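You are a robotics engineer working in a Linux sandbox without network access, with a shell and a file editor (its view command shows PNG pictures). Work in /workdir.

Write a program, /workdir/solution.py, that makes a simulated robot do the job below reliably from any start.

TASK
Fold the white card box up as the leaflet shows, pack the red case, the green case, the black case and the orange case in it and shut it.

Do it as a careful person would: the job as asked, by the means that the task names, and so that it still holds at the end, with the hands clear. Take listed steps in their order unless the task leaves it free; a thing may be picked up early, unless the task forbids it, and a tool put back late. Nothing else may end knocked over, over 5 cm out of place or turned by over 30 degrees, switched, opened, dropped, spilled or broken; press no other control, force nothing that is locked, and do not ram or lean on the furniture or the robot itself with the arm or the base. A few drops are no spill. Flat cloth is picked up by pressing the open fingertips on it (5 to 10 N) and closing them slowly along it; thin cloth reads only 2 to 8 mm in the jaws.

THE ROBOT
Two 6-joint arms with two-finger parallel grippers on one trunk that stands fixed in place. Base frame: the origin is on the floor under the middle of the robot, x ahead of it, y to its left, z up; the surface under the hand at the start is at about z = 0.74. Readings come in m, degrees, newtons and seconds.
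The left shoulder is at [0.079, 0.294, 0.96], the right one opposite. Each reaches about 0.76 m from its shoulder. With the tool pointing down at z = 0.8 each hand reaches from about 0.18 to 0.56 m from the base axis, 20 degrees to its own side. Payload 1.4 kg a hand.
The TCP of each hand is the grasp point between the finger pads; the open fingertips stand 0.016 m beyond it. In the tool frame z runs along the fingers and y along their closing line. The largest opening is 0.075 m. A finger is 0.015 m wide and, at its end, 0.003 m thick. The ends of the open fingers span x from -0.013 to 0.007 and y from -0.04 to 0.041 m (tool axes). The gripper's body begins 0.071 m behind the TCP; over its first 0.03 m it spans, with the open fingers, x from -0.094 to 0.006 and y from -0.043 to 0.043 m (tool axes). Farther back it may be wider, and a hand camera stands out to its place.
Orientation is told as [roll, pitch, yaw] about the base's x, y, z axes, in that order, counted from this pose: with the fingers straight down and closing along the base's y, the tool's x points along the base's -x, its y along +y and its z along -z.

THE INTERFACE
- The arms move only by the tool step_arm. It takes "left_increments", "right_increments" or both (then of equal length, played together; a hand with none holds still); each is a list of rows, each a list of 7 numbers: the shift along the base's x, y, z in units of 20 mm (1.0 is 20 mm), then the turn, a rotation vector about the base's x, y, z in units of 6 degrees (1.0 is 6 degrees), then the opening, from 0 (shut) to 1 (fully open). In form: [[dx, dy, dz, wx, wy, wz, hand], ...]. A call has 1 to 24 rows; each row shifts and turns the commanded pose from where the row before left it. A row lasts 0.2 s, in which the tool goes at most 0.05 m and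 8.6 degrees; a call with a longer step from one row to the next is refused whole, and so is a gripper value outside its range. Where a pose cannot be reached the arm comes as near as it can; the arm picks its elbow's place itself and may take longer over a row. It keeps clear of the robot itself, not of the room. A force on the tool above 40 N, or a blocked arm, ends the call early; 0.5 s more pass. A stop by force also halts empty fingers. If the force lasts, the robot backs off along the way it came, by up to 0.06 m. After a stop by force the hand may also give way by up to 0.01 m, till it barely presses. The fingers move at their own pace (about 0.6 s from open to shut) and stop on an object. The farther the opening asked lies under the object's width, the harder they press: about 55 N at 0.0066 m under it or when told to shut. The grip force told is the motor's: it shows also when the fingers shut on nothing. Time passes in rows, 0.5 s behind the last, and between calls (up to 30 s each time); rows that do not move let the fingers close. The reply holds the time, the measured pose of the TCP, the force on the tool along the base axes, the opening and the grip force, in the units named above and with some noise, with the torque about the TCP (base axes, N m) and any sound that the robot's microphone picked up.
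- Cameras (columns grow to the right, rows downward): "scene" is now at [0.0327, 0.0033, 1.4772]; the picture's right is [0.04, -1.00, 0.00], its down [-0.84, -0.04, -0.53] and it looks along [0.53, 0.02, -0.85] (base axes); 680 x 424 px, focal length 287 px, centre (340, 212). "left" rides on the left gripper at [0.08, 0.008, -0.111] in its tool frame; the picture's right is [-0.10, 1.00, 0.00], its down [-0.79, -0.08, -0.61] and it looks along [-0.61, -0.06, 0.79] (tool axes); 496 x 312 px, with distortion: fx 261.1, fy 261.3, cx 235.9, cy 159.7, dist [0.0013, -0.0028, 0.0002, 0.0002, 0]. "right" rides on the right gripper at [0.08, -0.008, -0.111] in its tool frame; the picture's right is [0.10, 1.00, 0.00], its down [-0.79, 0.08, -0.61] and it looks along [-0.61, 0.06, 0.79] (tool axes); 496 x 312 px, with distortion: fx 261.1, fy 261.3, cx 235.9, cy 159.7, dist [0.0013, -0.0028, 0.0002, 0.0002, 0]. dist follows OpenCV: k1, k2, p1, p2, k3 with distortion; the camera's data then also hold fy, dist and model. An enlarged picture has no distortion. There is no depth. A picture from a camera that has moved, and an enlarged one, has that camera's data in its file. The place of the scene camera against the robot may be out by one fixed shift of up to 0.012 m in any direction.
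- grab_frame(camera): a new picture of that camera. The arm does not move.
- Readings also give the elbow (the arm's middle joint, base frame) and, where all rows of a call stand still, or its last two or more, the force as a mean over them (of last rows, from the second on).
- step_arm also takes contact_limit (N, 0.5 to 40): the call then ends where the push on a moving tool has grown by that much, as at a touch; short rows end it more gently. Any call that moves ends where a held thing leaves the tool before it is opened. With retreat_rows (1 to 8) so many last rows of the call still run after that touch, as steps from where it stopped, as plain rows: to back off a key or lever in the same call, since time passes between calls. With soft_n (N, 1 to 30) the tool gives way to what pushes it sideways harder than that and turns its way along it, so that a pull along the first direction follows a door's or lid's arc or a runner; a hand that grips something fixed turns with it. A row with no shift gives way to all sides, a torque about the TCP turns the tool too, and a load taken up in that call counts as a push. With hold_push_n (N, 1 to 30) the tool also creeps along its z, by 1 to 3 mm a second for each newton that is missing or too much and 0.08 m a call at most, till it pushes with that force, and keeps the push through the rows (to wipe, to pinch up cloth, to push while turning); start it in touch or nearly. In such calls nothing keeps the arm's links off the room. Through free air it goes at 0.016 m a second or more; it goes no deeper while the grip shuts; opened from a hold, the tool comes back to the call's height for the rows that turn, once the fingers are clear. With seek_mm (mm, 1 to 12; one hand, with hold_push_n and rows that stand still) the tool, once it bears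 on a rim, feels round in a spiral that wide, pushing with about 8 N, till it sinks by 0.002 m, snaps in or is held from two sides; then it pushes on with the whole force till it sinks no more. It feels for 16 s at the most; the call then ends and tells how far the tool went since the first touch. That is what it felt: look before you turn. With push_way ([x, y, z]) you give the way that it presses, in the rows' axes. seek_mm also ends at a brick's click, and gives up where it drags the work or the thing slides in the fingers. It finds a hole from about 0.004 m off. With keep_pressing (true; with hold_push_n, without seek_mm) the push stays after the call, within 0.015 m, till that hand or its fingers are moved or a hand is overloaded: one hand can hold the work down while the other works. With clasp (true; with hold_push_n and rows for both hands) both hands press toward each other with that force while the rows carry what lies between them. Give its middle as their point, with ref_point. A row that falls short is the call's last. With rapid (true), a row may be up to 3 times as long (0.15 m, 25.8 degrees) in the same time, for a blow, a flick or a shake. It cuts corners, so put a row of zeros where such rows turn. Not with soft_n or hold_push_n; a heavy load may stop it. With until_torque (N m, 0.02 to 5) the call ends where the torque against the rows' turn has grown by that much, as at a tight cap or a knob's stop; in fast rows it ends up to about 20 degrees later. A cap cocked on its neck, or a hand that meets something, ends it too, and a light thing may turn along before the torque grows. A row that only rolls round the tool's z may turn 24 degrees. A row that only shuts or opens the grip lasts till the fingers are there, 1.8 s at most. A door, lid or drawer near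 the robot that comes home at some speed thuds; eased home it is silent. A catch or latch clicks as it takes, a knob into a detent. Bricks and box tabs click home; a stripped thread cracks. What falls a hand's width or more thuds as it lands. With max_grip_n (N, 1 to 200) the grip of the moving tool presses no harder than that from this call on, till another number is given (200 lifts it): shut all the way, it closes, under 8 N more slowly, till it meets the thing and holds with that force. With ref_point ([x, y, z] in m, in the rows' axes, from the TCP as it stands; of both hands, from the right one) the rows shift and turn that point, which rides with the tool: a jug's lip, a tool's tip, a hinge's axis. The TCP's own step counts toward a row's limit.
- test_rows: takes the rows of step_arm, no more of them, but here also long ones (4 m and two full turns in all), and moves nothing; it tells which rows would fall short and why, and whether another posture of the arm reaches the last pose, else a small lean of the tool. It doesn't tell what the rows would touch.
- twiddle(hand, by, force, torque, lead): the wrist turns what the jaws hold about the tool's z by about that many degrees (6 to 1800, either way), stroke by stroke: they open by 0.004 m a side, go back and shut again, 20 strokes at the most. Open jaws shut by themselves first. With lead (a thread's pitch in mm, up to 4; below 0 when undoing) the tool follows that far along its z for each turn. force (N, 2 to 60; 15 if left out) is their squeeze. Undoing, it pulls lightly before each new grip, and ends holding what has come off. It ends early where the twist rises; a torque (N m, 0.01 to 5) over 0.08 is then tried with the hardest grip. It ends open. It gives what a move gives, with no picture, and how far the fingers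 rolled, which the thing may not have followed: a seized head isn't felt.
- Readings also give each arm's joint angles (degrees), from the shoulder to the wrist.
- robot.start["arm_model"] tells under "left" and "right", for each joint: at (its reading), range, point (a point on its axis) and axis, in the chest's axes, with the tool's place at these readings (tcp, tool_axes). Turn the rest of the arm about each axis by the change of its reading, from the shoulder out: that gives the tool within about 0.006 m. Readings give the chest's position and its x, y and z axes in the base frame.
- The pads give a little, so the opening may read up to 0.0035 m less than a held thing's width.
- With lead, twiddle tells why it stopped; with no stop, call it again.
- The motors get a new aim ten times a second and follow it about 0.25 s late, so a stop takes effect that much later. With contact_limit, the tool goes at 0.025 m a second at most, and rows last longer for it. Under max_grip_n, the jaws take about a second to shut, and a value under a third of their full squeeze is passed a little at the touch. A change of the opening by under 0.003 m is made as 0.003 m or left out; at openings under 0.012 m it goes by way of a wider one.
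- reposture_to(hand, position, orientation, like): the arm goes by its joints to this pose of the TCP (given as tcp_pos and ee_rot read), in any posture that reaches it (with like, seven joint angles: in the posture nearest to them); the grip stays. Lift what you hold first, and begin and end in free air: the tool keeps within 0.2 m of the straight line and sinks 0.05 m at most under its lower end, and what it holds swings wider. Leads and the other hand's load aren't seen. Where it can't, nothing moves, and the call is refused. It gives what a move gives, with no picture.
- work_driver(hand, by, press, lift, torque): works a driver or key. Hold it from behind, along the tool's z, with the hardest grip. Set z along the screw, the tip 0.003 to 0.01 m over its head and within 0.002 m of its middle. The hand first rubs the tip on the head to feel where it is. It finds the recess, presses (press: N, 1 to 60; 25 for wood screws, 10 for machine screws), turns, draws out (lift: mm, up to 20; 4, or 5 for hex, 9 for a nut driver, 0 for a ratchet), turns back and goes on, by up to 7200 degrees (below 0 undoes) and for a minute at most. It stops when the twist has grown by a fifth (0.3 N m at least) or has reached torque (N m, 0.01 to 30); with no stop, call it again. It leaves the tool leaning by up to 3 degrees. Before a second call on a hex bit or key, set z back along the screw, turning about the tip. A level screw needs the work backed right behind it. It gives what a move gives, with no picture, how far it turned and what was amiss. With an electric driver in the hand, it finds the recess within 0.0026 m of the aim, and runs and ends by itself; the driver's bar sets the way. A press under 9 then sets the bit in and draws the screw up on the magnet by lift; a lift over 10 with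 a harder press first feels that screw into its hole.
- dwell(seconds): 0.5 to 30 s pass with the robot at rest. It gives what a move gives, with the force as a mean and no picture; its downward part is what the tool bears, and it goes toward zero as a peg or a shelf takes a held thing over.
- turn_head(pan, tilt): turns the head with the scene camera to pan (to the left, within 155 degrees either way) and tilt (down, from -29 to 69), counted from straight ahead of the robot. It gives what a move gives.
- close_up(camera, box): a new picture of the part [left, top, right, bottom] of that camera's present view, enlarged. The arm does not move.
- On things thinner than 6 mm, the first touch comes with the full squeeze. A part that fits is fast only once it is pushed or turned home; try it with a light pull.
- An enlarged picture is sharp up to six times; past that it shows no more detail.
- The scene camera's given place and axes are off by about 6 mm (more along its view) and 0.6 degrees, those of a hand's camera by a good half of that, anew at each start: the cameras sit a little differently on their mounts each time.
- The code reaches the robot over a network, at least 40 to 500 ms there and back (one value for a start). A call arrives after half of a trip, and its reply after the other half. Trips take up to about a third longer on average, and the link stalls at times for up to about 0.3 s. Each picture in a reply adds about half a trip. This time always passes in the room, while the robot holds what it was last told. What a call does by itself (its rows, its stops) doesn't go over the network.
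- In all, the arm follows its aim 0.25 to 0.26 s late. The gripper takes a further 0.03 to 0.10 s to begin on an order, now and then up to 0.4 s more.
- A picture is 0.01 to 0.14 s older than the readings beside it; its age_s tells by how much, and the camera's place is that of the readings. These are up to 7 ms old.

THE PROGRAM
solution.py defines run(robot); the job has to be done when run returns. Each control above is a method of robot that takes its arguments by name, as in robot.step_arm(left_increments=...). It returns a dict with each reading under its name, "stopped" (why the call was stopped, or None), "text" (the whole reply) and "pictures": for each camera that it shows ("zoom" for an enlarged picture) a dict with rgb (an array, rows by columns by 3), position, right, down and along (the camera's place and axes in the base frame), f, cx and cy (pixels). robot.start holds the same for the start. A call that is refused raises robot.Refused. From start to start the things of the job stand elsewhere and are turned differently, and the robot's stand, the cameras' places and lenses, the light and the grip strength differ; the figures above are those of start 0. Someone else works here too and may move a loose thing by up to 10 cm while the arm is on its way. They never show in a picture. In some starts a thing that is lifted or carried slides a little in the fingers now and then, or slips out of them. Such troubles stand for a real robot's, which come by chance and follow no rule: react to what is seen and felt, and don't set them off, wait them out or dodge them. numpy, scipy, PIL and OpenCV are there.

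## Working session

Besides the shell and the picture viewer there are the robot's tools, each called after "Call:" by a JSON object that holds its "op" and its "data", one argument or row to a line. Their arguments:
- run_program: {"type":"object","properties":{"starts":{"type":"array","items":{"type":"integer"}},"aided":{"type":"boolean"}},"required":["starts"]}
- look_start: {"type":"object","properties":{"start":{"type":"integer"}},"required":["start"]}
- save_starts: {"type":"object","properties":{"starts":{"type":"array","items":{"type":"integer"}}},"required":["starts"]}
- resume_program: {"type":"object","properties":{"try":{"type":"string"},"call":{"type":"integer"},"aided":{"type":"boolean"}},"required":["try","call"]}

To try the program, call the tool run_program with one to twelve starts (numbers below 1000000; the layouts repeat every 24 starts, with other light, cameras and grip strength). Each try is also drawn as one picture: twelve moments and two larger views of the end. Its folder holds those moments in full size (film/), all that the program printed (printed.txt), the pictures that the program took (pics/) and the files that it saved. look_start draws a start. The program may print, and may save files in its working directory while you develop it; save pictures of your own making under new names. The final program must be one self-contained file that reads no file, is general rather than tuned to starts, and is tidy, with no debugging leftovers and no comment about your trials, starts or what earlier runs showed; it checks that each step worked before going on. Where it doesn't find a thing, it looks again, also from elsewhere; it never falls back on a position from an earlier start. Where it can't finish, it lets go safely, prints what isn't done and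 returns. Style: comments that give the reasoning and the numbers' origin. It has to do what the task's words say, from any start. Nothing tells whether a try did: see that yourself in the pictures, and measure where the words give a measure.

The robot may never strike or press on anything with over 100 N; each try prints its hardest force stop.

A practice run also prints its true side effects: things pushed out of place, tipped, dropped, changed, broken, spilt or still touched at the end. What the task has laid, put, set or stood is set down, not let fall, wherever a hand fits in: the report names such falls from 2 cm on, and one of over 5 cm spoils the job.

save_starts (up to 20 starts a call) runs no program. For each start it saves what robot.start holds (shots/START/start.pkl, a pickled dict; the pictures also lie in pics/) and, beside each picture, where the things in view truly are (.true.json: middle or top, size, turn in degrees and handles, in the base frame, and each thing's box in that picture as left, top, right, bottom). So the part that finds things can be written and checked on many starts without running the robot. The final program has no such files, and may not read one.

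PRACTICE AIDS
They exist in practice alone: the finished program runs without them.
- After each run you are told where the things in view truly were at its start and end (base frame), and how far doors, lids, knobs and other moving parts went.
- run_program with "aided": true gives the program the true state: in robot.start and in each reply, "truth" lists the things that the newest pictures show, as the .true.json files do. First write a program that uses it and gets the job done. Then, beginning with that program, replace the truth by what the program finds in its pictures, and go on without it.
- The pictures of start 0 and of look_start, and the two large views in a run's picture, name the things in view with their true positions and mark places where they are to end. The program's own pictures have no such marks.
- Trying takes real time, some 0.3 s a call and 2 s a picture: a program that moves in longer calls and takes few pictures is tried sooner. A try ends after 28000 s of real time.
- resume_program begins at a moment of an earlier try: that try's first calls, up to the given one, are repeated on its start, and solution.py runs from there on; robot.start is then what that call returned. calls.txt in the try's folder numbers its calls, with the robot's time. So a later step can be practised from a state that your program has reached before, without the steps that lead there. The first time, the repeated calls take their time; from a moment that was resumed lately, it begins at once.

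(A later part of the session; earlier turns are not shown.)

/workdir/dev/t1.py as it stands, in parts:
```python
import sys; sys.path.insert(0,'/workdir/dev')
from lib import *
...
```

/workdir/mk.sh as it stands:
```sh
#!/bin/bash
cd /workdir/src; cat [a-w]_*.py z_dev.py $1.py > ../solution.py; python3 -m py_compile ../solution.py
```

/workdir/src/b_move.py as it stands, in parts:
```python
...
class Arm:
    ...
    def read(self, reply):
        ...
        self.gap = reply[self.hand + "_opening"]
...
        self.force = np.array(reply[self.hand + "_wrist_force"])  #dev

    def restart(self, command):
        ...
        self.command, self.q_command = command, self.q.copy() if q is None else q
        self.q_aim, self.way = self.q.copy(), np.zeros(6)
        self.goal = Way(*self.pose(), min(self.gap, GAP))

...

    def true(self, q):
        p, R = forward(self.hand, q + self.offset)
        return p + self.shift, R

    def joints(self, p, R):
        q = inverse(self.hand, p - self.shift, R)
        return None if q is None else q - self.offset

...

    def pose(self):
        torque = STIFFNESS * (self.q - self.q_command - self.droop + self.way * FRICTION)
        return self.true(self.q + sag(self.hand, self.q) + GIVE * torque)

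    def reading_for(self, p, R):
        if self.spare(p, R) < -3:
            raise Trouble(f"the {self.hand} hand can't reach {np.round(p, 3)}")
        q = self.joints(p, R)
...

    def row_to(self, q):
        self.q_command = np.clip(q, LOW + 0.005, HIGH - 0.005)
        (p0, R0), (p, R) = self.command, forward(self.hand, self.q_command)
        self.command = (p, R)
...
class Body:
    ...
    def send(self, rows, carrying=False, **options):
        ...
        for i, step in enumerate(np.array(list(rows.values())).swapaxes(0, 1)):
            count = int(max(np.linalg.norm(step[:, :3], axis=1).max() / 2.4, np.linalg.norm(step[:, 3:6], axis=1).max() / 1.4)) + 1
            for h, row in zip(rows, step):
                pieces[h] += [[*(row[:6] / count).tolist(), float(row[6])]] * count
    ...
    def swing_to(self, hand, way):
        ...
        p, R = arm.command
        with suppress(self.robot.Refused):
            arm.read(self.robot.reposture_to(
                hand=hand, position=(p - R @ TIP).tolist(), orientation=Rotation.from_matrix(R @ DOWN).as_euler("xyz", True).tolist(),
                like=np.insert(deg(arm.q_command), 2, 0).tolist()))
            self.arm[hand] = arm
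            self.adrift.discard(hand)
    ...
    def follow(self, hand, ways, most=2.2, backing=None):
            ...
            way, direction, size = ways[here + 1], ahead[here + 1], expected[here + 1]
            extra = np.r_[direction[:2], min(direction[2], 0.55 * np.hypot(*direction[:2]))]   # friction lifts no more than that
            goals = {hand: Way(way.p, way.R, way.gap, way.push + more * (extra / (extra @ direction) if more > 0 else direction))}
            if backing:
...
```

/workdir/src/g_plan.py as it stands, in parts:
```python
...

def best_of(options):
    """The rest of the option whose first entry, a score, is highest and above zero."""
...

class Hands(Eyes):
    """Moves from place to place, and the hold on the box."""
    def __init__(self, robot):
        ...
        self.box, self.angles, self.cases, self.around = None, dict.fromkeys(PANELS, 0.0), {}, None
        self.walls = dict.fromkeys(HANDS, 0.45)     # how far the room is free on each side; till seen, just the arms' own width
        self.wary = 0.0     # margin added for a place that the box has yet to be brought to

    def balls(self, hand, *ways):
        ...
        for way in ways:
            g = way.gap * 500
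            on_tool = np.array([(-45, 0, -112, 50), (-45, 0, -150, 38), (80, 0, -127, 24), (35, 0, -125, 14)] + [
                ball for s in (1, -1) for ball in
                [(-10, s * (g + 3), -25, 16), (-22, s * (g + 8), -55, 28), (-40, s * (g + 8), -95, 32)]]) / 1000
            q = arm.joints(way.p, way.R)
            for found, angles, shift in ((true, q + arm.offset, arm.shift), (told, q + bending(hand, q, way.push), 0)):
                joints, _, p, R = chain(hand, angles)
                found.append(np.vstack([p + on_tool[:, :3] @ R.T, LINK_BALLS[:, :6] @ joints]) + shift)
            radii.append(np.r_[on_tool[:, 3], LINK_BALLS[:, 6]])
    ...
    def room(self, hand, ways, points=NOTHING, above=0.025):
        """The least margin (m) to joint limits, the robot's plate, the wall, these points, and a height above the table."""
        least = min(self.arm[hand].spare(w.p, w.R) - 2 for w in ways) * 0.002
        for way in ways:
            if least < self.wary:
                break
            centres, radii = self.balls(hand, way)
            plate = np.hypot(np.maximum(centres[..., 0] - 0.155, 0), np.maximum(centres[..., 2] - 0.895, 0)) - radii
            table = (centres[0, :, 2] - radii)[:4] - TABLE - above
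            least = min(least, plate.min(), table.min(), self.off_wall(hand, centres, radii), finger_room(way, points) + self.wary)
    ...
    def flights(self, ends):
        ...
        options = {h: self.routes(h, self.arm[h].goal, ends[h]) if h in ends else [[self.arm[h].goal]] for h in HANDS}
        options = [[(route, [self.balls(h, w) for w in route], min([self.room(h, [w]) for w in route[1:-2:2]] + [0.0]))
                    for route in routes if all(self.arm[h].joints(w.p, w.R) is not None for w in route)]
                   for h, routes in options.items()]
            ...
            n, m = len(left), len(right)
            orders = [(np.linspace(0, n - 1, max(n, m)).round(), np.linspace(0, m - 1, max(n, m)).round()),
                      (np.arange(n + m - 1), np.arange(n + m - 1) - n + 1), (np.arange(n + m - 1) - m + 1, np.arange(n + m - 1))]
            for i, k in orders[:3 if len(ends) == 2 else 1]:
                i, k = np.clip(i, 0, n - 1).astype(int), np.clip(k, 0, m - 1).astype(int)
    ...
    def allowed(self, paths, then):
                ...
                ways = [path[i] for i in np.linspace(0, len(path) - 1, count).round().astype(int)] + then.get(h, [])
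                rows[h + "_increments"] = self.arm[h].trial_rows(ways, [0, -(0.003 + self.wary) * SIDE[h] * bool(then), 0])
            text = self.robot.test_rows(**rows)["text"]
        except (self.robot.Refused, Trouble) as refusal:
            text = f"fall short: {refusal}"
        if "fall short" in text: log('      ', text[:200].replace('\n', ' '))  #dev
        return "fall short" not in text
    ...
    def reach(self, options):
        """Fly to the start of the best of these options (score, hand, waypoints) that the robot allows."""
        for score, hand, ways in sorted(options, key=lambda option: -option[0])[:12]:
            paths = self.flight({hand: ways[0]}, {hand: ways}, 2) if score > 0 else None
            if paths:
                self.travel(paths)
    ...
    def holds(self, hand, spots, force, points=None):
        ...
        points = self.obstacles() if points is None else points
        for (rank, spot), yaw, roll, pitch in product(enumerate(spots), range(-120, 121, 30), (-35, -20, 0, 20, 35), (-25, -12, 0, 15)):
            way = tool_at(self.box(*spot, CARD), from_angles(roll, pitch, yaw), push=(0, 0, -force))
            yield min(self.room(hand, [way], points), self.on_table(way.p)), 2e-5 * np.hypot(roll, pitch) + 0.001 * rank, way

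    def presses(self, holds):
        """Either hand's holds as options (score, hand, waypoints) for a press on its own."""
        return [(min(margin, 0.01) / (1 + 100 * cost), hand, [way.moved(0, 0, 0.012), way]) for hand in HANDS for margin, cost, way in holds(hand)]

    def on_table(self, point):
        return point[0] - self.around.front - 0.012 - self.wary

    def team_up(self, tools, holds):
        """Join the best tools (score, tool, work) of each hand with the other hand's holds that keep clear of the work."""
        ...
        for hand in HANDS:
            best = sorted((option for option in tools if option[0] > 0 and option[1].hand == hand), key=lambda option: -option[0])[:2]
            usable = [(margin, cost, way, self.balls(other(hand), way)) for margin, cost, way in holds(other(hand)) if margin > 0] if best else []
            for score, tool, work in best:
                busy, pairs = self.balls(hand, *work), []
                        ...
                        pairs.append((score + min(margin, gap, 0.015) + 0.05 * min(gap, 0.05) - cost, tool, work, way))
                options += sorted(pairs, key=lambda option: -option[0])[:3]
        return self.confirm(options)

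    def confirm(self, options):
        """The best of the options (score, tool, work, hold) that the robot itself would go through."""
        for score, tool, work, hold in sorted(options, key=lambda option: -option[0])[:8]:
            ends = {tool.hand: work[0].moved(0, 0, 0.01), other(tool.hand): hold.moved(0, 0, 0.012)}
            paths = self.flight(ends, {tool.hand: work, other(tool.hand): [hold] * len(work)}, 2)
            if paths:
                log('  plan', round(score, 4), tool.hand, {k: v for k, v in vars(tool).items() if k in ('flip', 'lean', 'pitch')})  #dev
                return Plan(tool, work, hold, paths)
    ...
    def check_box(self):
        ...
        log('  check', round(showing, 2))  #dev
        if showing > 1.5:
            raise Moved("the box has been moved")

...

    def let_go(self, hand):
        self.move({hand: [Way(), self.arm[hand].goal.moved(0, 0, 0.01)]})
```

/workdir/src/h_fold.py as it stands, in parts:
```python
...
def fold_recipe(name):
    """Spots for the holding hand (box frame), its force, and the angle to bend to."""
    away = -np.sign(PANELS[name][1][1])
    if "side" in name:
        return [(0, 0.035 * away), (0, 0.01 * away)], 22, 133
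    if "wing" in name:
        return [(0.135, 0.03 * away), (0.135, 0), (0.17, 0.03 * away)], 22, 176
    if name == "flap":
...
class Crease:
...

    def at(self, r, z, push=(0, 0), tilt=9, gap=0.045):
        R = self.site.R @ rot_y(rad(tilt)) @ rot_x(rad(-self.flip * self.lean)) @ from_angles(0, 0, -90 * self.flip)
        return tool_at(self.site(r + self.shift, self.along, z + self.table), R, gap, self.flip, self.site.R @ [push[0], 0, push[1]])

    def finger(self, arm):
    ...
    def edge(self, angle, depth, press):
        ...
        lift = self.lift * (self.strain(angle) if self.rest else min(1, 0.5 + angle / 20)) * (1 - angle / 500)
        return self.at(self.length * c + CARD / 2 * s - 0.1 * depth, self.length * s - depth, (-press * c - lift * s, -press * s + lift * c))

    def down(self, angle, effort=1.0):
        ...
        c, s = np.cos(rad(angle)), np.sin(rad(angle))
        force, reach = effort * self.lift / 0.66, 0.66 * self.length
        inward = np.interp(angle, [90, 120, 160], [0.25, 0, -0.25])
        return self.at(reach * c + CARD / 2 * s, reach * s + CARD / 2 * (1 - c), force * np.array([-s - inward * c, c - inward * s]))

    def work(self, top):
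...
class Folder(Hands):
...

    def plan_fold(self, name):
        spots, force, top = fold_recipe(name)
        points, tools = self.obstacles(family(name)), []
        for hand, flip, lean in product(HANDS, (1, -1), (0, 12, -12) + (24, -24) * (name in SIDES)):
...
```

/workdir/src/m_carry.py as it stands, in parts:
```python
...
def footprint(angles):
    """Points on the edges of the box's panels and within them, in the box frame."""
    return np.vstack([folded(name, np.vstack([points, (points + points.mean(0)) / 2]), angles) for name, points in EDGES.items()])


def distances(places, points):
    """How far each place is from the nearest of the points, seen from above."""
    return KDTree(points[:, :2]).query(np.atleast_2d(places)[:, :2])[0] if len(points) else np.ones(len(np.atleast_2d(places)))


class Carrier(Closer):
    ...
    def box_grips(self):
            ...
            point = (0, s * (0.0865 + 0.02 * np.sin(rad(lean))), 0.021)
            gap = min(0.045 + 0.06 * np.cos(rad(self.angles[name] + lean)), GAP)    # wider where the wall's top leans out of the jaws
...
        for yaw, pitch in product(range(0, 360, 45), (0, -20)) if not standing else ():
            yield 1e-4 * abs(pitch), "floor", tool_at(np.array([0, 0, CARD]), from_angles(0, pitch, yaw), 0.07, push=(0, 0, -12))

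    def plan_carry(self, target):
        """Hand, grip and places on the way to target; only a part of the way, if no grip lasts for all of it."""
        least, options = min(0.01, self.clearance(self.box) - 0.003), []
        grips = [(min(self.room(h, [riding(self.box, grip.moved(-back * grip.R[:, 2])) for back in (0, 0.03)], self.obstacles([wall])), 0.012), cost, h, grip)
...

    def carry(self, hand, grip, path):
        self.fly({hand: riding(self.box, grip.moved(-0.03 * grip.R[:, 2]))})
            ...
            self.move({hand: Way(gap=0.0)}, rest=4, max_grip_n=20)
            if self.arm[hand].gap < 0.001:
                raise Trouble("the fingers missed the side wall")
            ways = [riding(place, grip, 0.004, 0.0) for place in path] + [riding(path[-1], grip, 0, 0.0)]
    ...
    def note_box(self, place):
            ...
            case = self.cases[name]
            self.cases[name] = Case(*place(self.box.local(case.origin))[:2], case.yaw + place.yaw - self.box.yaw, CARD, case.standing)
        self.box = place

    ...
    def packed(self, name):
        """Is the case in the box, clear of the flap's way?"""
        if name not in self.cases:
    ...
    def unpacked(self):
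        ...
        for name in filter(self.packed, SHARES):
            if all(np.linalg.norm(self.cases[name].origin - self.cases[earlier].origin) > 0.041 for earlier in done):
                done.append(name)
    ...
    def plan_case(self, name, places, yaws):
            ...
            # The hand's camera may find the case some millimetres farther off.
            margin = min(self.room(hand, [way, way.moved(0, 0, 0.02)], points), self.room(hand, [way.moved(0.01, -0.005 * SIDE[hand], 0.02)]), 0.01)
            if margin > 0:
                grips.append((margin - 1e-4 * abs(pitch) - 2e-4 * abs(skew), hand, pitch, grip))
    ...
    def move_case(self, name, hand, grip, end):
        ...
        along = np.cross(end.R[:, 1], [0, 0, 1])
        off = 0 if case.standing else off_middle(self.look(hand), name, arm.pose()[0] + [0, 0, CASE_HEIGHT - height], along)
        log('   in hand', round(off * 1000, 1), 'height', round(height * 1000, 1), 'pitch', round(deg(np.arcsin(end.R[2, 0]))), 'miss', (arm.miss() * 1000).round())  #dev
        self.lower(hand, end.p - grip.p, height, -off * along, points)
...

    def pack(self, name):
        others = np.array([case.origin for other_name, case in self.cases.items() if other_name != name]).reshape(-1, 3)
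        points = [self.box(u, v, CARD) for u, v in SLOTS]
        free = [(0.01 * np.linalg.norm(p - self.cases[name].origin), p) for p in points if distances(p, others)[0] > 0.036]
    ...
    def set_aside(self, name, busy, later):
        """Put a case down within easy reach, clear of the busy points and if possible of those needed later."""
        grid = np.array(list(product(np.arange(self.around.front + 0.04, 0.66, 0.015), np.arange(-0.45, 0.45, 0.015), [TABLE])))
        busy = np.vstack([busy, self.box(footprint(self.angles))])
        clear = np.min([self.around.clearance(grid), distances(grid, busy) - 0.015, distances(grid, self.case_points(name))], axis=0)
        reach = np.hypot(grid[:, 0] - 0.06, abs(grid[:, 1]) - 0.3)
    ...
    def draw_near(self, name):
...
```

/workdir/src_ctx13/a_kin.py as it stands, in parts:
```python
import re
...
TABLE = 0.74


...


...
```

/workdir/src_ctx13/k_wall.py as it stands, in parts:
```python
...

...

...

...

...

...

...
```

```bash
cd /workdir && python3 - <<'E'
import sys; sys.path.insert(0,'/workdir/dev'); from ed import *
sub('a_kin.py', "import re\n", '''"""Fold the white card box as its leaflet shows, pack the four cases in it and shut it.

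The leaflet's order is: sides up, ears in, front wall up and rolled in till its tabs click, the
lid's wings and flap, then the lid. One hand holds the card on the table while the other folds.

Three ideas carry the program:
- The flat blank's outline is known, so it is the target that calibrates the cameras and the arms.
- The arms are soft and have no force sensor. A waypoint therefore names a place and a push, and
  a model of the joints' springs gives the command that yields both.
- Card springs back and things get moved. After each action a model of the box is fitted to a new
  picture, and the next action is the first step which that picture shows to be undone.

Lengths are in metres, forces in newtons, and the angles of panels and of the tool in degrees.
"""
import re
''')
sub('a_kin.py', "TABLE = 0.74\n", "TABLE = 0.74        # height of the table's top, as the task gives it\n")
sub('a_kin.py', "GAP = 0.075\n", "GAP = 0.075                                              # the largest opening\n")
sub('a_kin.py', "        lever = 1.05 * (points[5] - points[j]) + 0.7 * 0.07 * R[:, 2]\n",
    "        lever = 1.05 * (points[5] - points[j]) + 0.7 * 0.07 * R[:, 2]   # 1.05 kg, of which 0.7 kg lie 7 cm down the tool\n")

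# motion
sub('b_move.py', "        self.q_aim, self.way = self.q.copy(), np.zeros(6)\n",
    "        self.q_aim, self.way = self.q.copy(), np.zeros(6)   # the readings aimed at; which way each joint last turned\n")
sub('b_move.py', "    def true(self, q):\n", '    def true(self, q):\n        """The true pose at these readings of the joints."""\n')
sub('b_move.py', "    def joints(self, p, R):\n", '    def joints(self, p, R):\n        """The readings of the joints at this true pose, or None."""\n')
sub('b_move.py', "    def pose(self):\n", '    def pose(self):\n        """Where the fingers are now; the joints\' lag behind their command tells the load on the wrist."""\n')
sub('b_move.py', "    def reading_for(self, p, R):\n", '    def reading_for(self, p, R):\n        """The readings that put the sagging hand at this pose."""\n')
sub('b_move.py', "    def row_to(self, q):\n", '    def row_to(self, q):\n        """The row, in its units of 20 mm and 6 degrees, that takes the command to these joint angles."""\n')
sub('b_move.py', """        self.laden = reply[self.hand + "_grip_force"] > 12 and self.gap > 0.014   # a grip on more than card, so on a case
""", """        # A grip on something thicker than doubled card is a grip on a case.
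        self.laden = reply[self.hand + "_grip_force"] > 12 and self.gap > 0.014
""")
sub('b_move.py', """            count = int(max(np.linalg.norm(step[:, :3], axis=1).max() / 2.4, np.linalg.norm(step[:, 3:6], axis=1).max() / 1.4)) + 1
""", """            # A row may go 2.5 units and turn 1.43, and a call may have 24 rows.
            count = int((np.linalg.norm(step[:, :6].reshape(-1, 2, 3), axis=2) / [2.4, 1.4]).max()) + 1
""")
sub('b_move.py', """        with suppress(self.robot.Refused):
            arm.read(self.robot.reposture_to(
                hand=hand, position=(p - R @ TIP).tolist(), orientation=Rotation.from_matrix(R @ DOWN).as_euler("xyz", True).tolist(),
                like=np.insert(deg(arm.q_command), 2, 0).tolist()))
""", """        angles = Rotation.from_matrix(R @ DOWN).as_euler("xyz", degrees=True)
        with suppress(self.robot.Refused):
            arm.read(self.robot.reposture_to(hand=hand, position=(p - R @ TIP).tolist(), orientation=angles.tolist(),
                                             like=np.insert(deg(arm.q_command), 2, 0).tolist()))
""")
sub('b_move.py', """            extra = np.r_[direction[:2], min(direction[2], 0.55 * np.hypot(*direction[:2]))]   # friction lifts no more than that
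""", """            # Friction between pad and card, 0.55 at best, limits how steeply an added push can lift.
            extra = np.r_[direction[:2], min(direction[2], 0.55 * np.hypot(*direction[:2]))]
""")

# keeping clear
sub('g_plan.py', """            g = way.gap * 500
""", """            g = way.gap * 500   # in mm and tool axes: the gripper's body, the camera and its stalk, then each finger
""")
sub('g_plan.py', """            q = arm.joints(way.p, way.R)
            for found""", """            q = arm.joints(way.p, way.R)
            if q is None:
                raise Trouble(f"the {hand} arm is too short")
            for found""")
sub('g_plan.py', """            centres, radii = self.balls(hand, way)
            plate""", """            centres, radii = self.balls(hand, way)
            # The plate that carries the shoulders reaches out to x = 0.155 and up to z = 0.895.
            plate""")
sub('g_plan.py', "        least = min(self.arm[hand].spare(w.p, w.R) - 2 for w in ways) * 0.002\n",
    "        least = min(self.arm[hand].spare(w.p, w.R) - 2 for w in ways) * 0.002   # a degree counts as 2 mm\n")
sub('g_plan.py', """        self.walls = dict.fromkeys(HANDS, 0.45)     # how far the room is free on each side; till seen, just the arms' own width
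        self.wary = 0.0     # margin""", """        self.walls = dict.fromkeys(HANDS, 0.45)     # free room on each side; till it is seen, the arms' own width
        self.wary = 0.0                             # margin""")
sub('g_plan.py', """        options = [[(route, [self.balls(h, w) for w in route], min([self.room(h, [w]) for w in route[1:-2:2]] + [0.0]))
""", """        options = [[(route, [self.balls(h, w) for w in route], min([self.room(h, [w]) for w in route[1:-2:2]] + [0.0]))
""")
sub('g_plan.py', """            orders = [(np.linspace(0, n - 1, max(n, m)).round(), np.linspace(0, m - 1, max(n, m)).round()),
                      (np.arange(n + m - 1), np.arange(n + m - 1) - n + 1), (np.arange(n + m - 1) - m + 1, np.arange(n + m - 1))]
""", """            together, steps = np.linspace((0, 0), (n - 1, m - 1), max(n, m)).round().T, np.arange(n + m - 1)
            orders = [together, (steps, steps - n + 1), (steps - m + 1, steps)]
""")
sub('g_plan.py', """                rows[h + "_increments"] = self.arm[h].trial_rows(ways, [0, -(0.003 + self.wary) * SIDE[h] * bool(then), 0])
            text = self.robot.test_rows(**rows)["text"]
        except (self.robot.Refused, Trouble) as refusal:
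            text = f"fall short: {refusal}"
""", """                nearer = (0.003 + self.wary) * bool(then)
                rows[h + "_increments"] = self.arm[h].trial_rows(ways, [0, -nearer * SIDE[h], 0])
            text = self.robot.test_rows(**rows)["text"]
        except (self.robot.Refused, Trouble):
            return False
""")
sub('g_plan.py', """        for (rank, spot), yaw, roll, pitch in product(enumerate(spots), range(-120, 121, 30), (-35, -20, 0, 20, 35), (-25, -12, 0, 15)):
            way = tool_at(self.box(*spot, CARD), from_angles(roll, pitch, yaw), push=(0, 0, -force))
            yield min(self.room(hand, [way], points), self.on_table(way.p)), 2e-5 * np.hypot(roll, pitch) + 0.001 * rank, way
""", """        poses = product(enumerate(spots), range(-120, 121, 30), (-35, -20, 0, 20, 35), (-25, -12, 0, 15))
        for (rank, spot), yaw, roll, pitch in poses:
            way = tool_at(self.box(*spot, CARD), from_angles(roll, pitch, yaw), push=(0, 0, -force))
            margin = min(self.room(hand, [way], points), self.on_table(way.p))
            yield margin, 2e-5 * np.hypot(roll, pitch) + 0.001 * rank, way
""")
sub('g_plan.py', """hand, [way.moved(0, 0, 0.012), way]) for hand in HANDS for margin, cost, way in holds(hand)]

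    def on_table(self, point):
""", '''hand, [way.moved(0, 0, 0.012), way])
                for hand in HANDS for margin, cost, way in holds(hand)]

    def on_table(self, point):
        """The margin of a fingertip at this point to the table's front edge."""
''')
sub('g_plan.py', """            best = sorted((option for option in tools if option[0] > 0 and option[1].hand == hand), key=lambda option: -option[0])[:2]
            usable = [(margin, cost, way, self.balls(other(hand), way)) for margin, cost, way in holds(other(hand)) if margin > 0] if best else []
""", """            best = ranked(option for option in tools if option[1].hand == hand)[:2]
            usable = [(margin, cost, way, self.balls(other(hand), way))
                      for margin, cost, way in (holds(other(hand)) if best else ()) if margin > 0]
""")
sub('g_plan.py', "                options += sorted(pairs, key=lambda option: -option[0])[:3]\n", "                options += ranked(pairs, -1)[:3]\n")
sub('g_plan.py', """        for score, tool, work, hold in sorted(options, key=lambda option: -option[0])[:8]:
""", """        for _, tool, work, hold in ranked(options, -1)[:8]:
""")
sub('g_plan.py', "log('  plan', round(score, 4),", "log('  plan', round(_, 4),")
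sub('g_plan.py', """        for score, hand, ways in sorted(options, key=lambda option: -option[0])[:12]:
            paths = self.flight({hand: ways[0]}, {hand: ways}, 2) if score > 0 else None
""", """        for _, hand, ways in ranked(options)[:12]:
            paths = self.flight({hand: ways[0]}, {hand: ways}, 2)
""")
between('g_plan.py', "def best_of(options):", "class Hands(Eyes):", '''def ranked(options, least=0):
    """The options whose first entry, a score, is above least; the best first.

    Scores are margins in metres, less small costs for awkward poses that only decide between near equals.
    """
    return sorted((option for option in options if option[0] > least), key=lambda option: -option[0])


def best_of(options):
    """The best option, without its score."""
    for _, *choice in ranked(options):
        return choice
    raise Trouble("there is no room for the hands")


''')
sub('g_plan.py', """        if showing > 1.5:
""", """        if showing > 1.5:       # a good fit gives next to nothing
""")
sub('g_plan.py', "    def let_go(self, hand):\n", '    def let_go(self, hand):\n        """Ease the push off before lifting, so that the arm doesn\'t spring away."""\n')

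# folding
sub('h_fold.py', '''    """Spots for the holding hand (box frame), its force, and the angle to bend to."""
''', '''    """Spots for the holding hand (box frame), its force, and the angle to bend to.

    With friction of 0.3 under the card and 0.5 on it, a hold of 22 N stands a push of about 17 N.
    A side can be bent to 133 degrees before the hand meets the floor, and a wing till it lies flat.
    """
''')
sub('h_fold.py', """        return self.at(self.length * c + CARD / 2 * s - 0.1 * depth, self.length * s - depth, (-press * c - lift * s, -press * s + lift * c))
""", """        push = (-press * c - lift * s, -press * s + lift * c)
        return self.at(self.length * c + CARD / 2 * s - 0.1 * depth, self.length * s - depth, push)
""")
sub('h_fold.py', """        force, reach = effort * self.lift / 0.66, 0.66 * self.length
""", """        force, reach = effort * self.lift / 0.66, 0.66 * self.length     # two thirds of the way to the edge
""")
sub('h_fold.py', """        return self.at(reach * c + CARD / 2 * s, reach * s + CARD / 2 * (1 - c), force * np.array([-s - inward * c, c - inward * s]))
""", """        push = force * np.array([-s - inward * c, c - inward * s])
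        return self.at(reach * c + CARD / 2 * s, reach * s + CARD / 2 * (1 - c), push)
""")
sub('h_fold.py', """gap=0.045):
        R = self.site.R""", '''gap=0.045):
        """The fingertip at r and z. Tilted by 9 degrees, it meets the card with its very end."""
        R = self.site.R''')
sub('h_fold.py', """        return tool_at(self.site(r + self.shift, self.along, z + self.table), R, gap, self.flip, self.site.R @ [push[0], 0, push[1]])
""", """        point = self.site(r + self.shift, self.along, z + self.table)
        return tool_at(point, R, gap, self.flip, self.site.R @ [push[0], 0, push[1]])
""")
sub('h_fold.py', """    def plan_fold(self, name):
""", '''    def plan_fold(self, name):
        """A leaning finger pries badly. It may lean far only for the sides, before the box has a wall to be moved by."""
''')

# front wall
sub('k_wall.py', """        def held(wall, tilt, gap=0.0, push=(0, 0)):
""", """        def held(wall, tilt, gap=0.0, push=(0, 0)):     # the wall's top crease is 46 mm from its foot
""")
sub('k_wall.py', """        self.move({hand: [held(78, 9, 0.02, (-1, 0)), held(78, 9, 0.02, (-1, 0)), held(78, 9)]}, step=0.006, max_grip_n=30, rest=3)
        self.trace(crease); self.peek('front wall')  #dev
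        if self.arm[hand].gap < 0.001:
""", """        self.move({hand: 2 * [held(78, 9, 0.02, (-1, 0))] + [held(78, 9)]}, step=0.006, max_grip_n=30, rest=3)
        self.trace(crease); self.peek('front wall')  #dev
        if self.arm[hand].gap < CARD / 3:
""")
sub('k_wall.py', """    def plan_roll(self, name):
""", '''    def plan_roll(self, name):
        """The rolling hand must also leave room for all that the other one does meanwhile."""
''')
sub('k_wall.py', """        for name in SIDES:
            yield list(self.side_presses(other(roll.hand), name, self.balls(roll.hand, *roll.ways(Roll.OVER[-1:] + Roll.EASED))))
""", """        waiting = self.balls(roll.hand, *roll.ways(Roll.OVER[-1:] + Roll.EASED))
        for name in SIDES:
            yield list(self.side_presses(other(roll.hand), name, waiting))
""")
sub('k_wall.py', """                yield 0.012 + min(margin, apart(self.balls(hand, *ways), there)) - 0.05 * along - 2e-5 * abs(lean), hand, ways
""", """                margin = min(margin, apart(self.balls(hand, *ways), there)) + 0.012     # the balls are that much too big
                yield margin - 0.05 * along - 2e-5 * abs(lean), hand, ways
""")
sub('k_wall.py', """        for v, yaw, pitch, roll in product((-0.07, -0.055, -0.04, 0.04, 0.055, 0.07), range(-30, 31, 15), (20, 28, 36), range(-20, 21, 10)):
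""", """        spots = (-0.07, -0.055, -0.04, 0.04, 0.055, 0.07)
        for v, yaw, pitch, roll in product(spots, range(-30, 31, 15), (20, 28, 36), range(-20, 21, 10)):
""")
sub('k_wall.py', """            yield min(self.room(hand, [way]) - 0.002, self.on_table(way.p)), 1e-4 * (abs(roll) + 0.3 * abs(yaw - 180)) + 0.2 * abs(v), way
""", """            margin = min(self.room(hand, [way]) - 0.002, self.on_table(way.p))
            yield margin, 1e-4 * (abs(roll) + 0.3 * abs(yaw - 180)) + 0.2 * abs(v), way
""")
sub('k_wall.py', """        self.move({hand: Way(gap=0.03)}, rest=3)
""", """        # The pinch opens while the press lasts: tabs that it has drawn past their slots then spring back into them.
        self.move({hand: Way(gap=0.03)}, rest=3)
""")
sub('k_wall.py', """    # r and z (mm) of the inner fingertip, the hand's tilt, opening (mm), push outward and upward
""", """    # r and z (mm) of the inner fingertip, the hand's tilt, opening (mm), push outward and upward.
    # The path is that of the inner wall as its creases turn; the pushes are what they resist with.
""")

# carrying
sub('m_carry.py', """    return np.vstack([folded(name, np.vstack([points, (points + points.mean(0)) / 2]), angles) for name, points in EDGES.items()])
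""", """    return np.vstack([folded(name, np.vstack([rim, (rim + rim.mean(0)) / 2]), angles) for name, rim in EDGES.items()])
""")
sub('m_carry.py', """    return KDTree(points[:, :2]).query(np.atleast_2d(places)[:, :2])[0] if len(points) else np.ones(len(np.atleast_2d(places)))
""", """    places = np.atleast_2d(places)[:, :2]
    return KDTree(points[:, :2]).query(places)[0] if len(points) else np.ones(len(places))
""")
sub('m_carry.py', """            gap = min(0.045 + 0.06 * np.cos(rad(self.angles[name] + lean)), GAP)    # wider where the wall's top leans out of the jaws
            yield 1e-4 * abs(pitch) + 0.002 * upright, name, Way(point, rot_x(rad(-s * lean)) @ from_angles(0, pitch, yaw), gap)
""", """            gap = min(0.045 + 0.06 * np.cos(rad(self.angles[name] + lean)), GAP)    # room for a top that leans out
            R = rot_x(rad(-s * lean)) @ from_angles(0, pitch, yaw)
            yield 1e-4 * abs(pitch) + 0.002 * upright, name, Way(point, R, gap)
""")
sub('m_carry.py', """            yield 1e-4 * abs(pitch), "floor", tool_at(np.array([0, 0, CARD]), from_angles(0, pitch, yaw), 0.07, push=(0, 0, -12))
""", """            yield 1e-4 * abs(pitch), "floor", tool_at([0, 0, CARD], from_angles(0, pitch, yaw), 0.07, push=(0, 0, -12))
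""")
between('m_carry.py', "        least, options = min(0.01, self.clearance(self.box) - 0.003), []", "    def carry(self, hand, grip, path):", """        least, grips, options = min(0.01, self.clearance(self.box) - 0.003), [], []
        for (cost, wall, grip), hand in product(self.box_grips(), HANDS):
            ways = [riding(self.box, grip.moved(-back * grip.R[:, 2])) for back in (0, 0.03)]
            grips.append((min(self.room(hand, ways, self.obstacles([wall])), 0.012), cost, hand, grip))
        for lead in (1, 2, 0.5):    # shift and turn together, shift first, or turn first
            path = [self.box.toward(target, t ** (1 / lead), t ** lead) for t in np.linspace(0, 1, 13)]
            for margin, cost, hand, grip in grips if min(map(self.clearance, path)) > least else ():
                part = []
                for place in path:
                    room = min(margin, self.room(hand, [riding(place, grip)], self.around.points))
                    if room <= 0:
                        break
                    margin, part = room, part + [place]
                # Less than half of the way isn't worth a grip.
                options.append((len(part) - 5.5 + margin - cost - 0.001 * (lead != 1), hand, grip, part))
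        return best_of(options)

""")
sub('m_carry.py', """            if self.arm[hand].gap < 0.001:
                raise Trouble("the fingers missed the side wall")""", """            if self.arm[hand].gap < CARD / 3:
                raise Trouble("the fingers missed the side wall")""")
sub('m_carry.py', """            self.cases[name] = Case(*place(self.box.local(case.origin))[:2], case.yaw + place.yaw - self.box.yaw, CARD, case.standing)
""", """            x, y, _ = place(self.box.local(case.origin))
            self.cases[name] = Case(x, y, case.yaw + place.yaw - self.box.yaw, CARD, case.standing)
""")
sub('m_carry.py', '''"""Is the case in the box, clear of the flap's way?"""''', '''"""Is the case in the box, clear of where the flap (u = -49 mm) and the wings (v = 81 mm) come down?"""''')
sub('m_carry.py', "self.cases[earlier].origin) > 0.041 for", "self.cases[earlier].origin) > CASE + 0.003 for")
sub('m_carry.py', """            margin = min(self.room(hand, [way, way.moved(0, 0, 0.02)], points), self.room(hand, [way.moved(0.01, -0.005 * SIDE[hand], 0.02)]), 0.01)
""", """            farther = way.moved(0.01, -0.005 * SIDE[hand], 0.02)
            margin = min(self.room(hand, [way, way.moved(0, 0, 0.02)], points), self.room(hand, [farther]), 0.01)
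""")
sub('m_carry.py', """        off = 0 if case.standing else off_middle(self.look(hand), name, arm.pose()[0] + [0, 0, CASE_HEIGHT - height], along)
""", """        top = arm.pose()[0] + [0, 0, CASE_HEIGHT - height]
        off = 0 if case.standing else off_middle(self.look(hand), name, top, along)
""")
sub('m_carry.py', """    def pack(self, name):
""", '''    def pack(self, name):
        """Lay a case in a free slot; if no one grip serves for that, bring it within easier reach first."""
''')
sub('m_carry.py', """        grid = np.array(list(product(np.arange(self.around.front + 0.04, 0.66, 0.015), np.arange(-0.45, 0.45, 0.015), [TABLE])))
        busy = np.vstack([busy, self.box(footprint(self.angles))])
        clear = np.min([self.around.clearance(grid), distances(grid, busy) - 0.015, distances(grid, self.case_points(name))], axis=0)
        reach = np.hypot(grid[:, 0] - 0.06, abs(grid[:, 1]) - 0.3)
""", """        x, y = np.arange(self.around.front + 0.04, 0.66, 0.015), np.arange(-0.45, 0.45, 0.015)
        grid, others = np.array(list(product(x, y, [TABLE]))), self.case_points(name)
        busy = np.vstack([busy, self.box(footprint(self.angles))])
        clear = np.min([self.around.clearance(grid), distances(grid, busy) - 0.015, distances(grid, others)], axis=0)
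        reach = np.hypot(grid[:, 0] - 0.06, abs(grid[:, 1]) - 0.3)  # an upright hand works best 0.26 to 0.46 m from its shoulder
""")
sub('m_carry.py', """        for hand, pitch, roll, veer, over in product(HANDS, (25, 45, 52, 58), (0, 60, -60, 90, -90, 105, -105), (0, 35, -35, 70, -70), (0.016, 0.011, 0.006, -0.01)):
""", """        # The flatter the hand, the farther it reaches. Where even that is too short, friction on the top is all there is.
        pitches, rolls, overs = (25, 45, 52, 58), (0, 60, -60, 90, -90, 105, -105), (0.016, 0.011, 0.006, -0.01)
        for hand, pitch, roll, veer, over in product(HANDS, pitches, rolls, (0, 35, -35, 70, -70), overs):
""")
sub('m_carry.py', """            margin = min(self.room(hand, ways, points, 0.012), distances(track, taken).min() - 0.03, self.on_table(track[1]) - 0.02, 0.003)
""", """            free = min(distances(track, taken).min() - 0.03, self.on_table(track[1]) - 0.02)
            margin = min(self.room(hand, ways, points, 0.012), free, 0.003)
""")

# the job
sub('n_job.py', """        self.tries = Counter()
""", """        self.tries, self.calibrated = Counter(), False
""")
between('n_job.py', "        for _ in range(3):\n            self.level_head()", "    def guesses(self):", """        self.level_head()
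        self.look("scene")
        self.see_box()
        self.around = Surroundings(self.overview, self.box, self.angles, [])
        outline = self.box(extent(self.angles))
        scene = self.look_at(outline, 10)
        (left, left_tips), (right, right_tips) = map(self.look_at_blank, HANDS)
        before, after = fit_camera(scene, self.box), fit_camera(self.look_at(outline, 10), self.box)
        if not (before and after) or abs(after.pixel(outline) - before.pixel(outline)).max() > 2:
            raise Trouble("the blank has been moved")
        if min(len(left), len(right)) < 3:
            raise Trouble("the hands get too few views of the blank")
        self.box = self.solve_calibration(left + right, {"left": left_tips, "right": right_tips}, scene, before, self.box)
        self.walls, self.calibrated = table_ends(self.look("scene")), True

""")
between('n_job.py', "            changes = [dict(zip(WALL, a))", "        elif self.last in PANELS:", """            stages = (6, 0, 0), (25, 10, 3), (45, 5, 0), (25, 45, 5), (40, 55, 25), (54, 75, 45), (62, 55, 38), (75, 70, 25)
            sides = dict.fromkeys(SIDES, min(76, *(self.angles[name] for name in SIDES)))   # unlocked, they lean out
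            changes = [dict(zip(WALL, stage), **sides) for stage in stages] + [LOCKED]
        elif self.last == "lid":
            stages = (0, 0), (25, 0), (46, 0), (46, 30), (50, 45), (70, 55), (85, 70), (88, 82), (88, 93)
            changes = [{"back wall": wall, "lid": lid, "flap": 85 if wall + lid > 150 else min(self.angles["flap"], 60)}
                       for wall, lid in stages]
""")
sub('n_job.py', """    def see_box(self):
        guesses, box, views = self.guesses(), self.box, self.views()
        for attempt in range(5):
""", '''    def see_box(self):
        """Fit the box's place and angles to a close view; if it isn't there, search one view after another."""
        guesses, box, views = self.guesses(), self.box, self.views()
        for _ in range(5):
''')
sub('n_job.py', """    def see_case(self, name):
""", '''    def see_case(self, name):
        """Confirm a case at its last place, or else search one view after another for its colour."""
''')
sub('n_job.py', """    def survey(self):
""", '''    def survey(self):
        """With the hands out of the way, see the box, the cases and all else on the table anew."""
''')
sub('n_job.py', """        if self.angles["back wall"] + self.angles["lid"] >= 175:
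            return []
        folds = [name for name, angle in FOLDS.items() if self.angles[name] < angle - 8 * (self.tries[name] >= 2 and name not in WALL)]
""", """        if self.angles["back wall"] + self.angles["lid"] >= 175:    # only a lid whose flap is tucked in stays level
            return []
        folds = [name for name, angle in FOLDS.items()
                 if self.angles[name] < angle - 8 * (self.tries[name] >= 2 and name not in WALL)]
""")
sub('n_job.py', """        grid = [Frame(f.x + dx, f.y + dy, f.yaw + rad(spin)) for f in (lengthwise, crosswise)
                for dx, dy, spin in product(np.arange(-0.06, 0.13, 0.02), np.arange(-0.09, 0.1, 0.03), (0, 12, -12, 25, -25))]
""", """        shifts = list(product(np.arange(-0.06, 0.13, 0.02), np.arange(-0.09, 0.1, 0.03), rad([0, 12, -12, 25, -25])))
        grid = [Frame(f.x + dx, f.y + dy, f.yaw + spin) for f in (lengthwise, crosswise) for dx, dy, spin in shifts]
""")
sub('n_job.py', """self.angles["back wall"] + self.angles["lid"] > 158:
""", """self.angles["back wall"] + self.angles["lid"] > 158:     # the flap is in, but not home
""")
sub('n_job.py', """            in_the_way = distances(case.origin, low)[0] < 0.048 or distances(case.origin, swept)[0] < (0.04 if carry else 0.018)
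            if in_the_way and""", """            # A case's corners lie 27 mm from its middle.
            to_fingers, to_box = distances(case.origin, low)[0], distances(case.origin, swept)[0]
            in_the_way = to_fingers < 0.048 or to_box < (0.04 if carry else 0.018)
            if in_the_way and""")
between('n_job.py', "            if arm.goal.p[2] < TABLE + 0.17:", "    def work(self):", """            if arm.goal.p[2] > TABLE + 0.17:
                continue
            moves = [(Way(*arm.pose(), 0 if arm.laden else arm.goal.gap), {})]
            if arm.laden:
                moves.append((Way([*arm.pose()[0][:2], TABLE + 0.008]), {"contact_limit": 6}))
            for way, options in moves + [(Way(gap=GAP * (arm.gap > CARD / 3)), {"rest": 2})]:
                with suppress(Trouble):
                    self.move({hand: way}, step=0.006, **options)
            with suppress(Trouble):
                self.move({hand: arm.goal.moved(-0.02 * arm.goal.R[:, 2] + [0, 0, 0.01])}, step=0.006)

""")
sub('n_job.py', """\"\"\"Step by step, till all is done. A clean run takes about 25 actions.\"\"\"""", """\"\"\"Step by step, till all is done. The 16 steps and the moves between them come to about 25 actions.\"\"\"""")
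sub('n_job.py', """            try:
                self.survey()
""", """            try:
                if not self.calibrated:
                    self.calibrate()
                self.survey()
""")
sub('n_job.py', """        job.calibrate()
        job.work()""", """        job.work()""")
sub('n_job.py', """    except Trouble as trouble:
        print(f"Giving up""", """    except (Trouble, robot.Refused) as trouble:
        print(f"Giving up""")
sub('z_dev.py', "j.__dict__.setdefault('adrift', set());", "j.__dict__.setdefault('adrift', set()); j.__dict__.setdefault('calibrated', True);")
E
grep -n 'Moved' src/*.py | cut -c1-120; cat src/x0.py; ./final.sh; sed -n '/def calibrate/,/def guesses/p' src/n_job.py | head -9; cat dev/ed.py
```

```text
src/a_kin.py:38:class Moved(Trouble):
src/g_plan.py:267:            raise Moved("the box has been moved")
src/m_carry.py:138:            raise Moved(f"the {name} case has been moved")
PEEK = ('front wall', 'back wall')
def run(robot):
    _run(Tap(robot))
unused globals ['facets']
unused attributes []
unknown self attributes ['CELL', 'REACH', 'SPAN', 'TILT']
unused in plan_lid ['name']
long lines 13
2383 solution.py
    def calibrate(self):
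        """The blank's known outline serves as a target for all three cameras, and so for both arms."""
        self.robot.turn_head(pan=0, tilt=60)
        self.walls = table_ends(self.look("scene"))
        self.park()
        self.level_head()
        self.look("scene")
        self.see_box()
        self.around = Surroundings(self.overview, self.box, self.angles, [])
def sub(f, a, b, n=1):
    p = '/workdir/src/' + f; s = open(p).read()
    assert s.count(a) == n, (f, a[:60], s.count(a))
    open(p, 'w').write(s.replace(a, b))
def between(f, a, b, new):
    p = '/workdir/src/' + f; s = open(p).read()
    i = s.index(a); k = s.index(b, i) if b else len(s)
    open(p, 'w').write(s[:i] + new + s[k:])
```

```bash
cd /workdir && ls && wc -l src/*.py && cat final.sh mk.sh && cat dev/lint.py
```

```text
__pycache__
dev
final.sh
final_120.py
hold
lg.sh
ll.sh
log.txt
mk.sh
mont.py
old
pics
runs
shots
sm.sh
solution.py
src
src_ctx10
src_ctx11
src_ctx12
src_ctx13
src_ctx7
start0
   141 src/a_kin.py
   283 src/b_move.py
   178 src/c_see.py
    71 src/d_model.py
   271 src/e_sight.py
   120 src/f_eyes.py
   279 src/g_plan.py
   177 src/h_fold.py
    64 src/i_ears.py
   161 src/k_wall.py
   153 src/l_lid.py
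   250 src/m_carry.py
   283 src/n_job.py
     3 src/x0.py
     9 src/x1.py
     6 src/x2.py
    13 src/x3.py
   101 src/z_dev.py
  2563 total
#!/bin/bash
# the finished program: no dev lines
cd /workdir/src; cat [a-w]_*.py | grep -v '#dev' > ../solution.py; cd ..; python3 -m py_compile solution.py
grep -nE '\b(log|keep|report|trace|peek|snap|open|stop_info)\(' solution.py
python3 dev/lint.py solution.py; wc -l solution.py
#!/bin/bash
cd /workdir/src; cat [a-w]_*.py z_dev.py $1.py > ../solution.py; python3 -m py_compile ../solution.py
# undefined and unused names, unused attributes and arguments
import ast,sys,builtins,symtable,collections,re
src=open(sys.argv[1]).read(); tree=ast.parse(src); top=symtable.symtable(src,'s','exec')
defined={s.get_name() for s in top.get_symbols() if s.is_assigned() or s.is_imported() or s.is_namespace()}
used=set()
def walk(t):
    for s in t.get_symbols():
        if s.is_referenced() and (s.is_global() or t is top):
            used.add(s.get_name())
            if s.get_name() not in defined and not hasattr(builtins,s.get_name()): print('undefined',s.get_name(),'in',t.get_name())
    for c in t.get_children(): walk(c)
walk(top)
print('unused globals',sorted(defined-used-{'run'}))
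loads={n.attr for n in ast.walk(tree) if isinstance(n,ast.Attribute) and isinstance(n.ctx,ast.Load)}
stores={n.attr for n in ast.walk(tree) if isinstance(n,ast.Attribute) and isinstance(n.ctx,ast.Store)}
methods={f.name for c in ast.walk(tree) if isinstance(c,ast.ClassDef) for f in c.body if isinstance(f,ast.FunctionDef)}
print('unused attributes',sorted((stores|methods)-loads-{'__init__','__call__'}))
selfs={n.attr for n in ast.walk(tree) if isinstance(n,ast.Attribute) and isinstance(n.value,ast.Name) and n.value.id=='self'}
print('unknown self attributes',sorted(selfs-stores-methods))
for f in ast.walk(tree):
    if isinstance(f,ast.FunctionDef):
        L={n.id for n in ast.walk(f) if isinstance(n,ast.Name) and isinstance(n.ctx,ast.Load)}
        S={n.id for n in ast.walk(f) if isinstance(n,ast.Name) and isinstance(n.ctx,ast.Store)}|{a.arg for a in f.args.args}
        if S-L-{'_','self'}: print('unused in',f.name,sorted(S-L-{'_','self'}))
print('long lines',[(i+1,len(l)) for i,l in enumerate(src.split('\n')) if len(l)>130].__len__())
```

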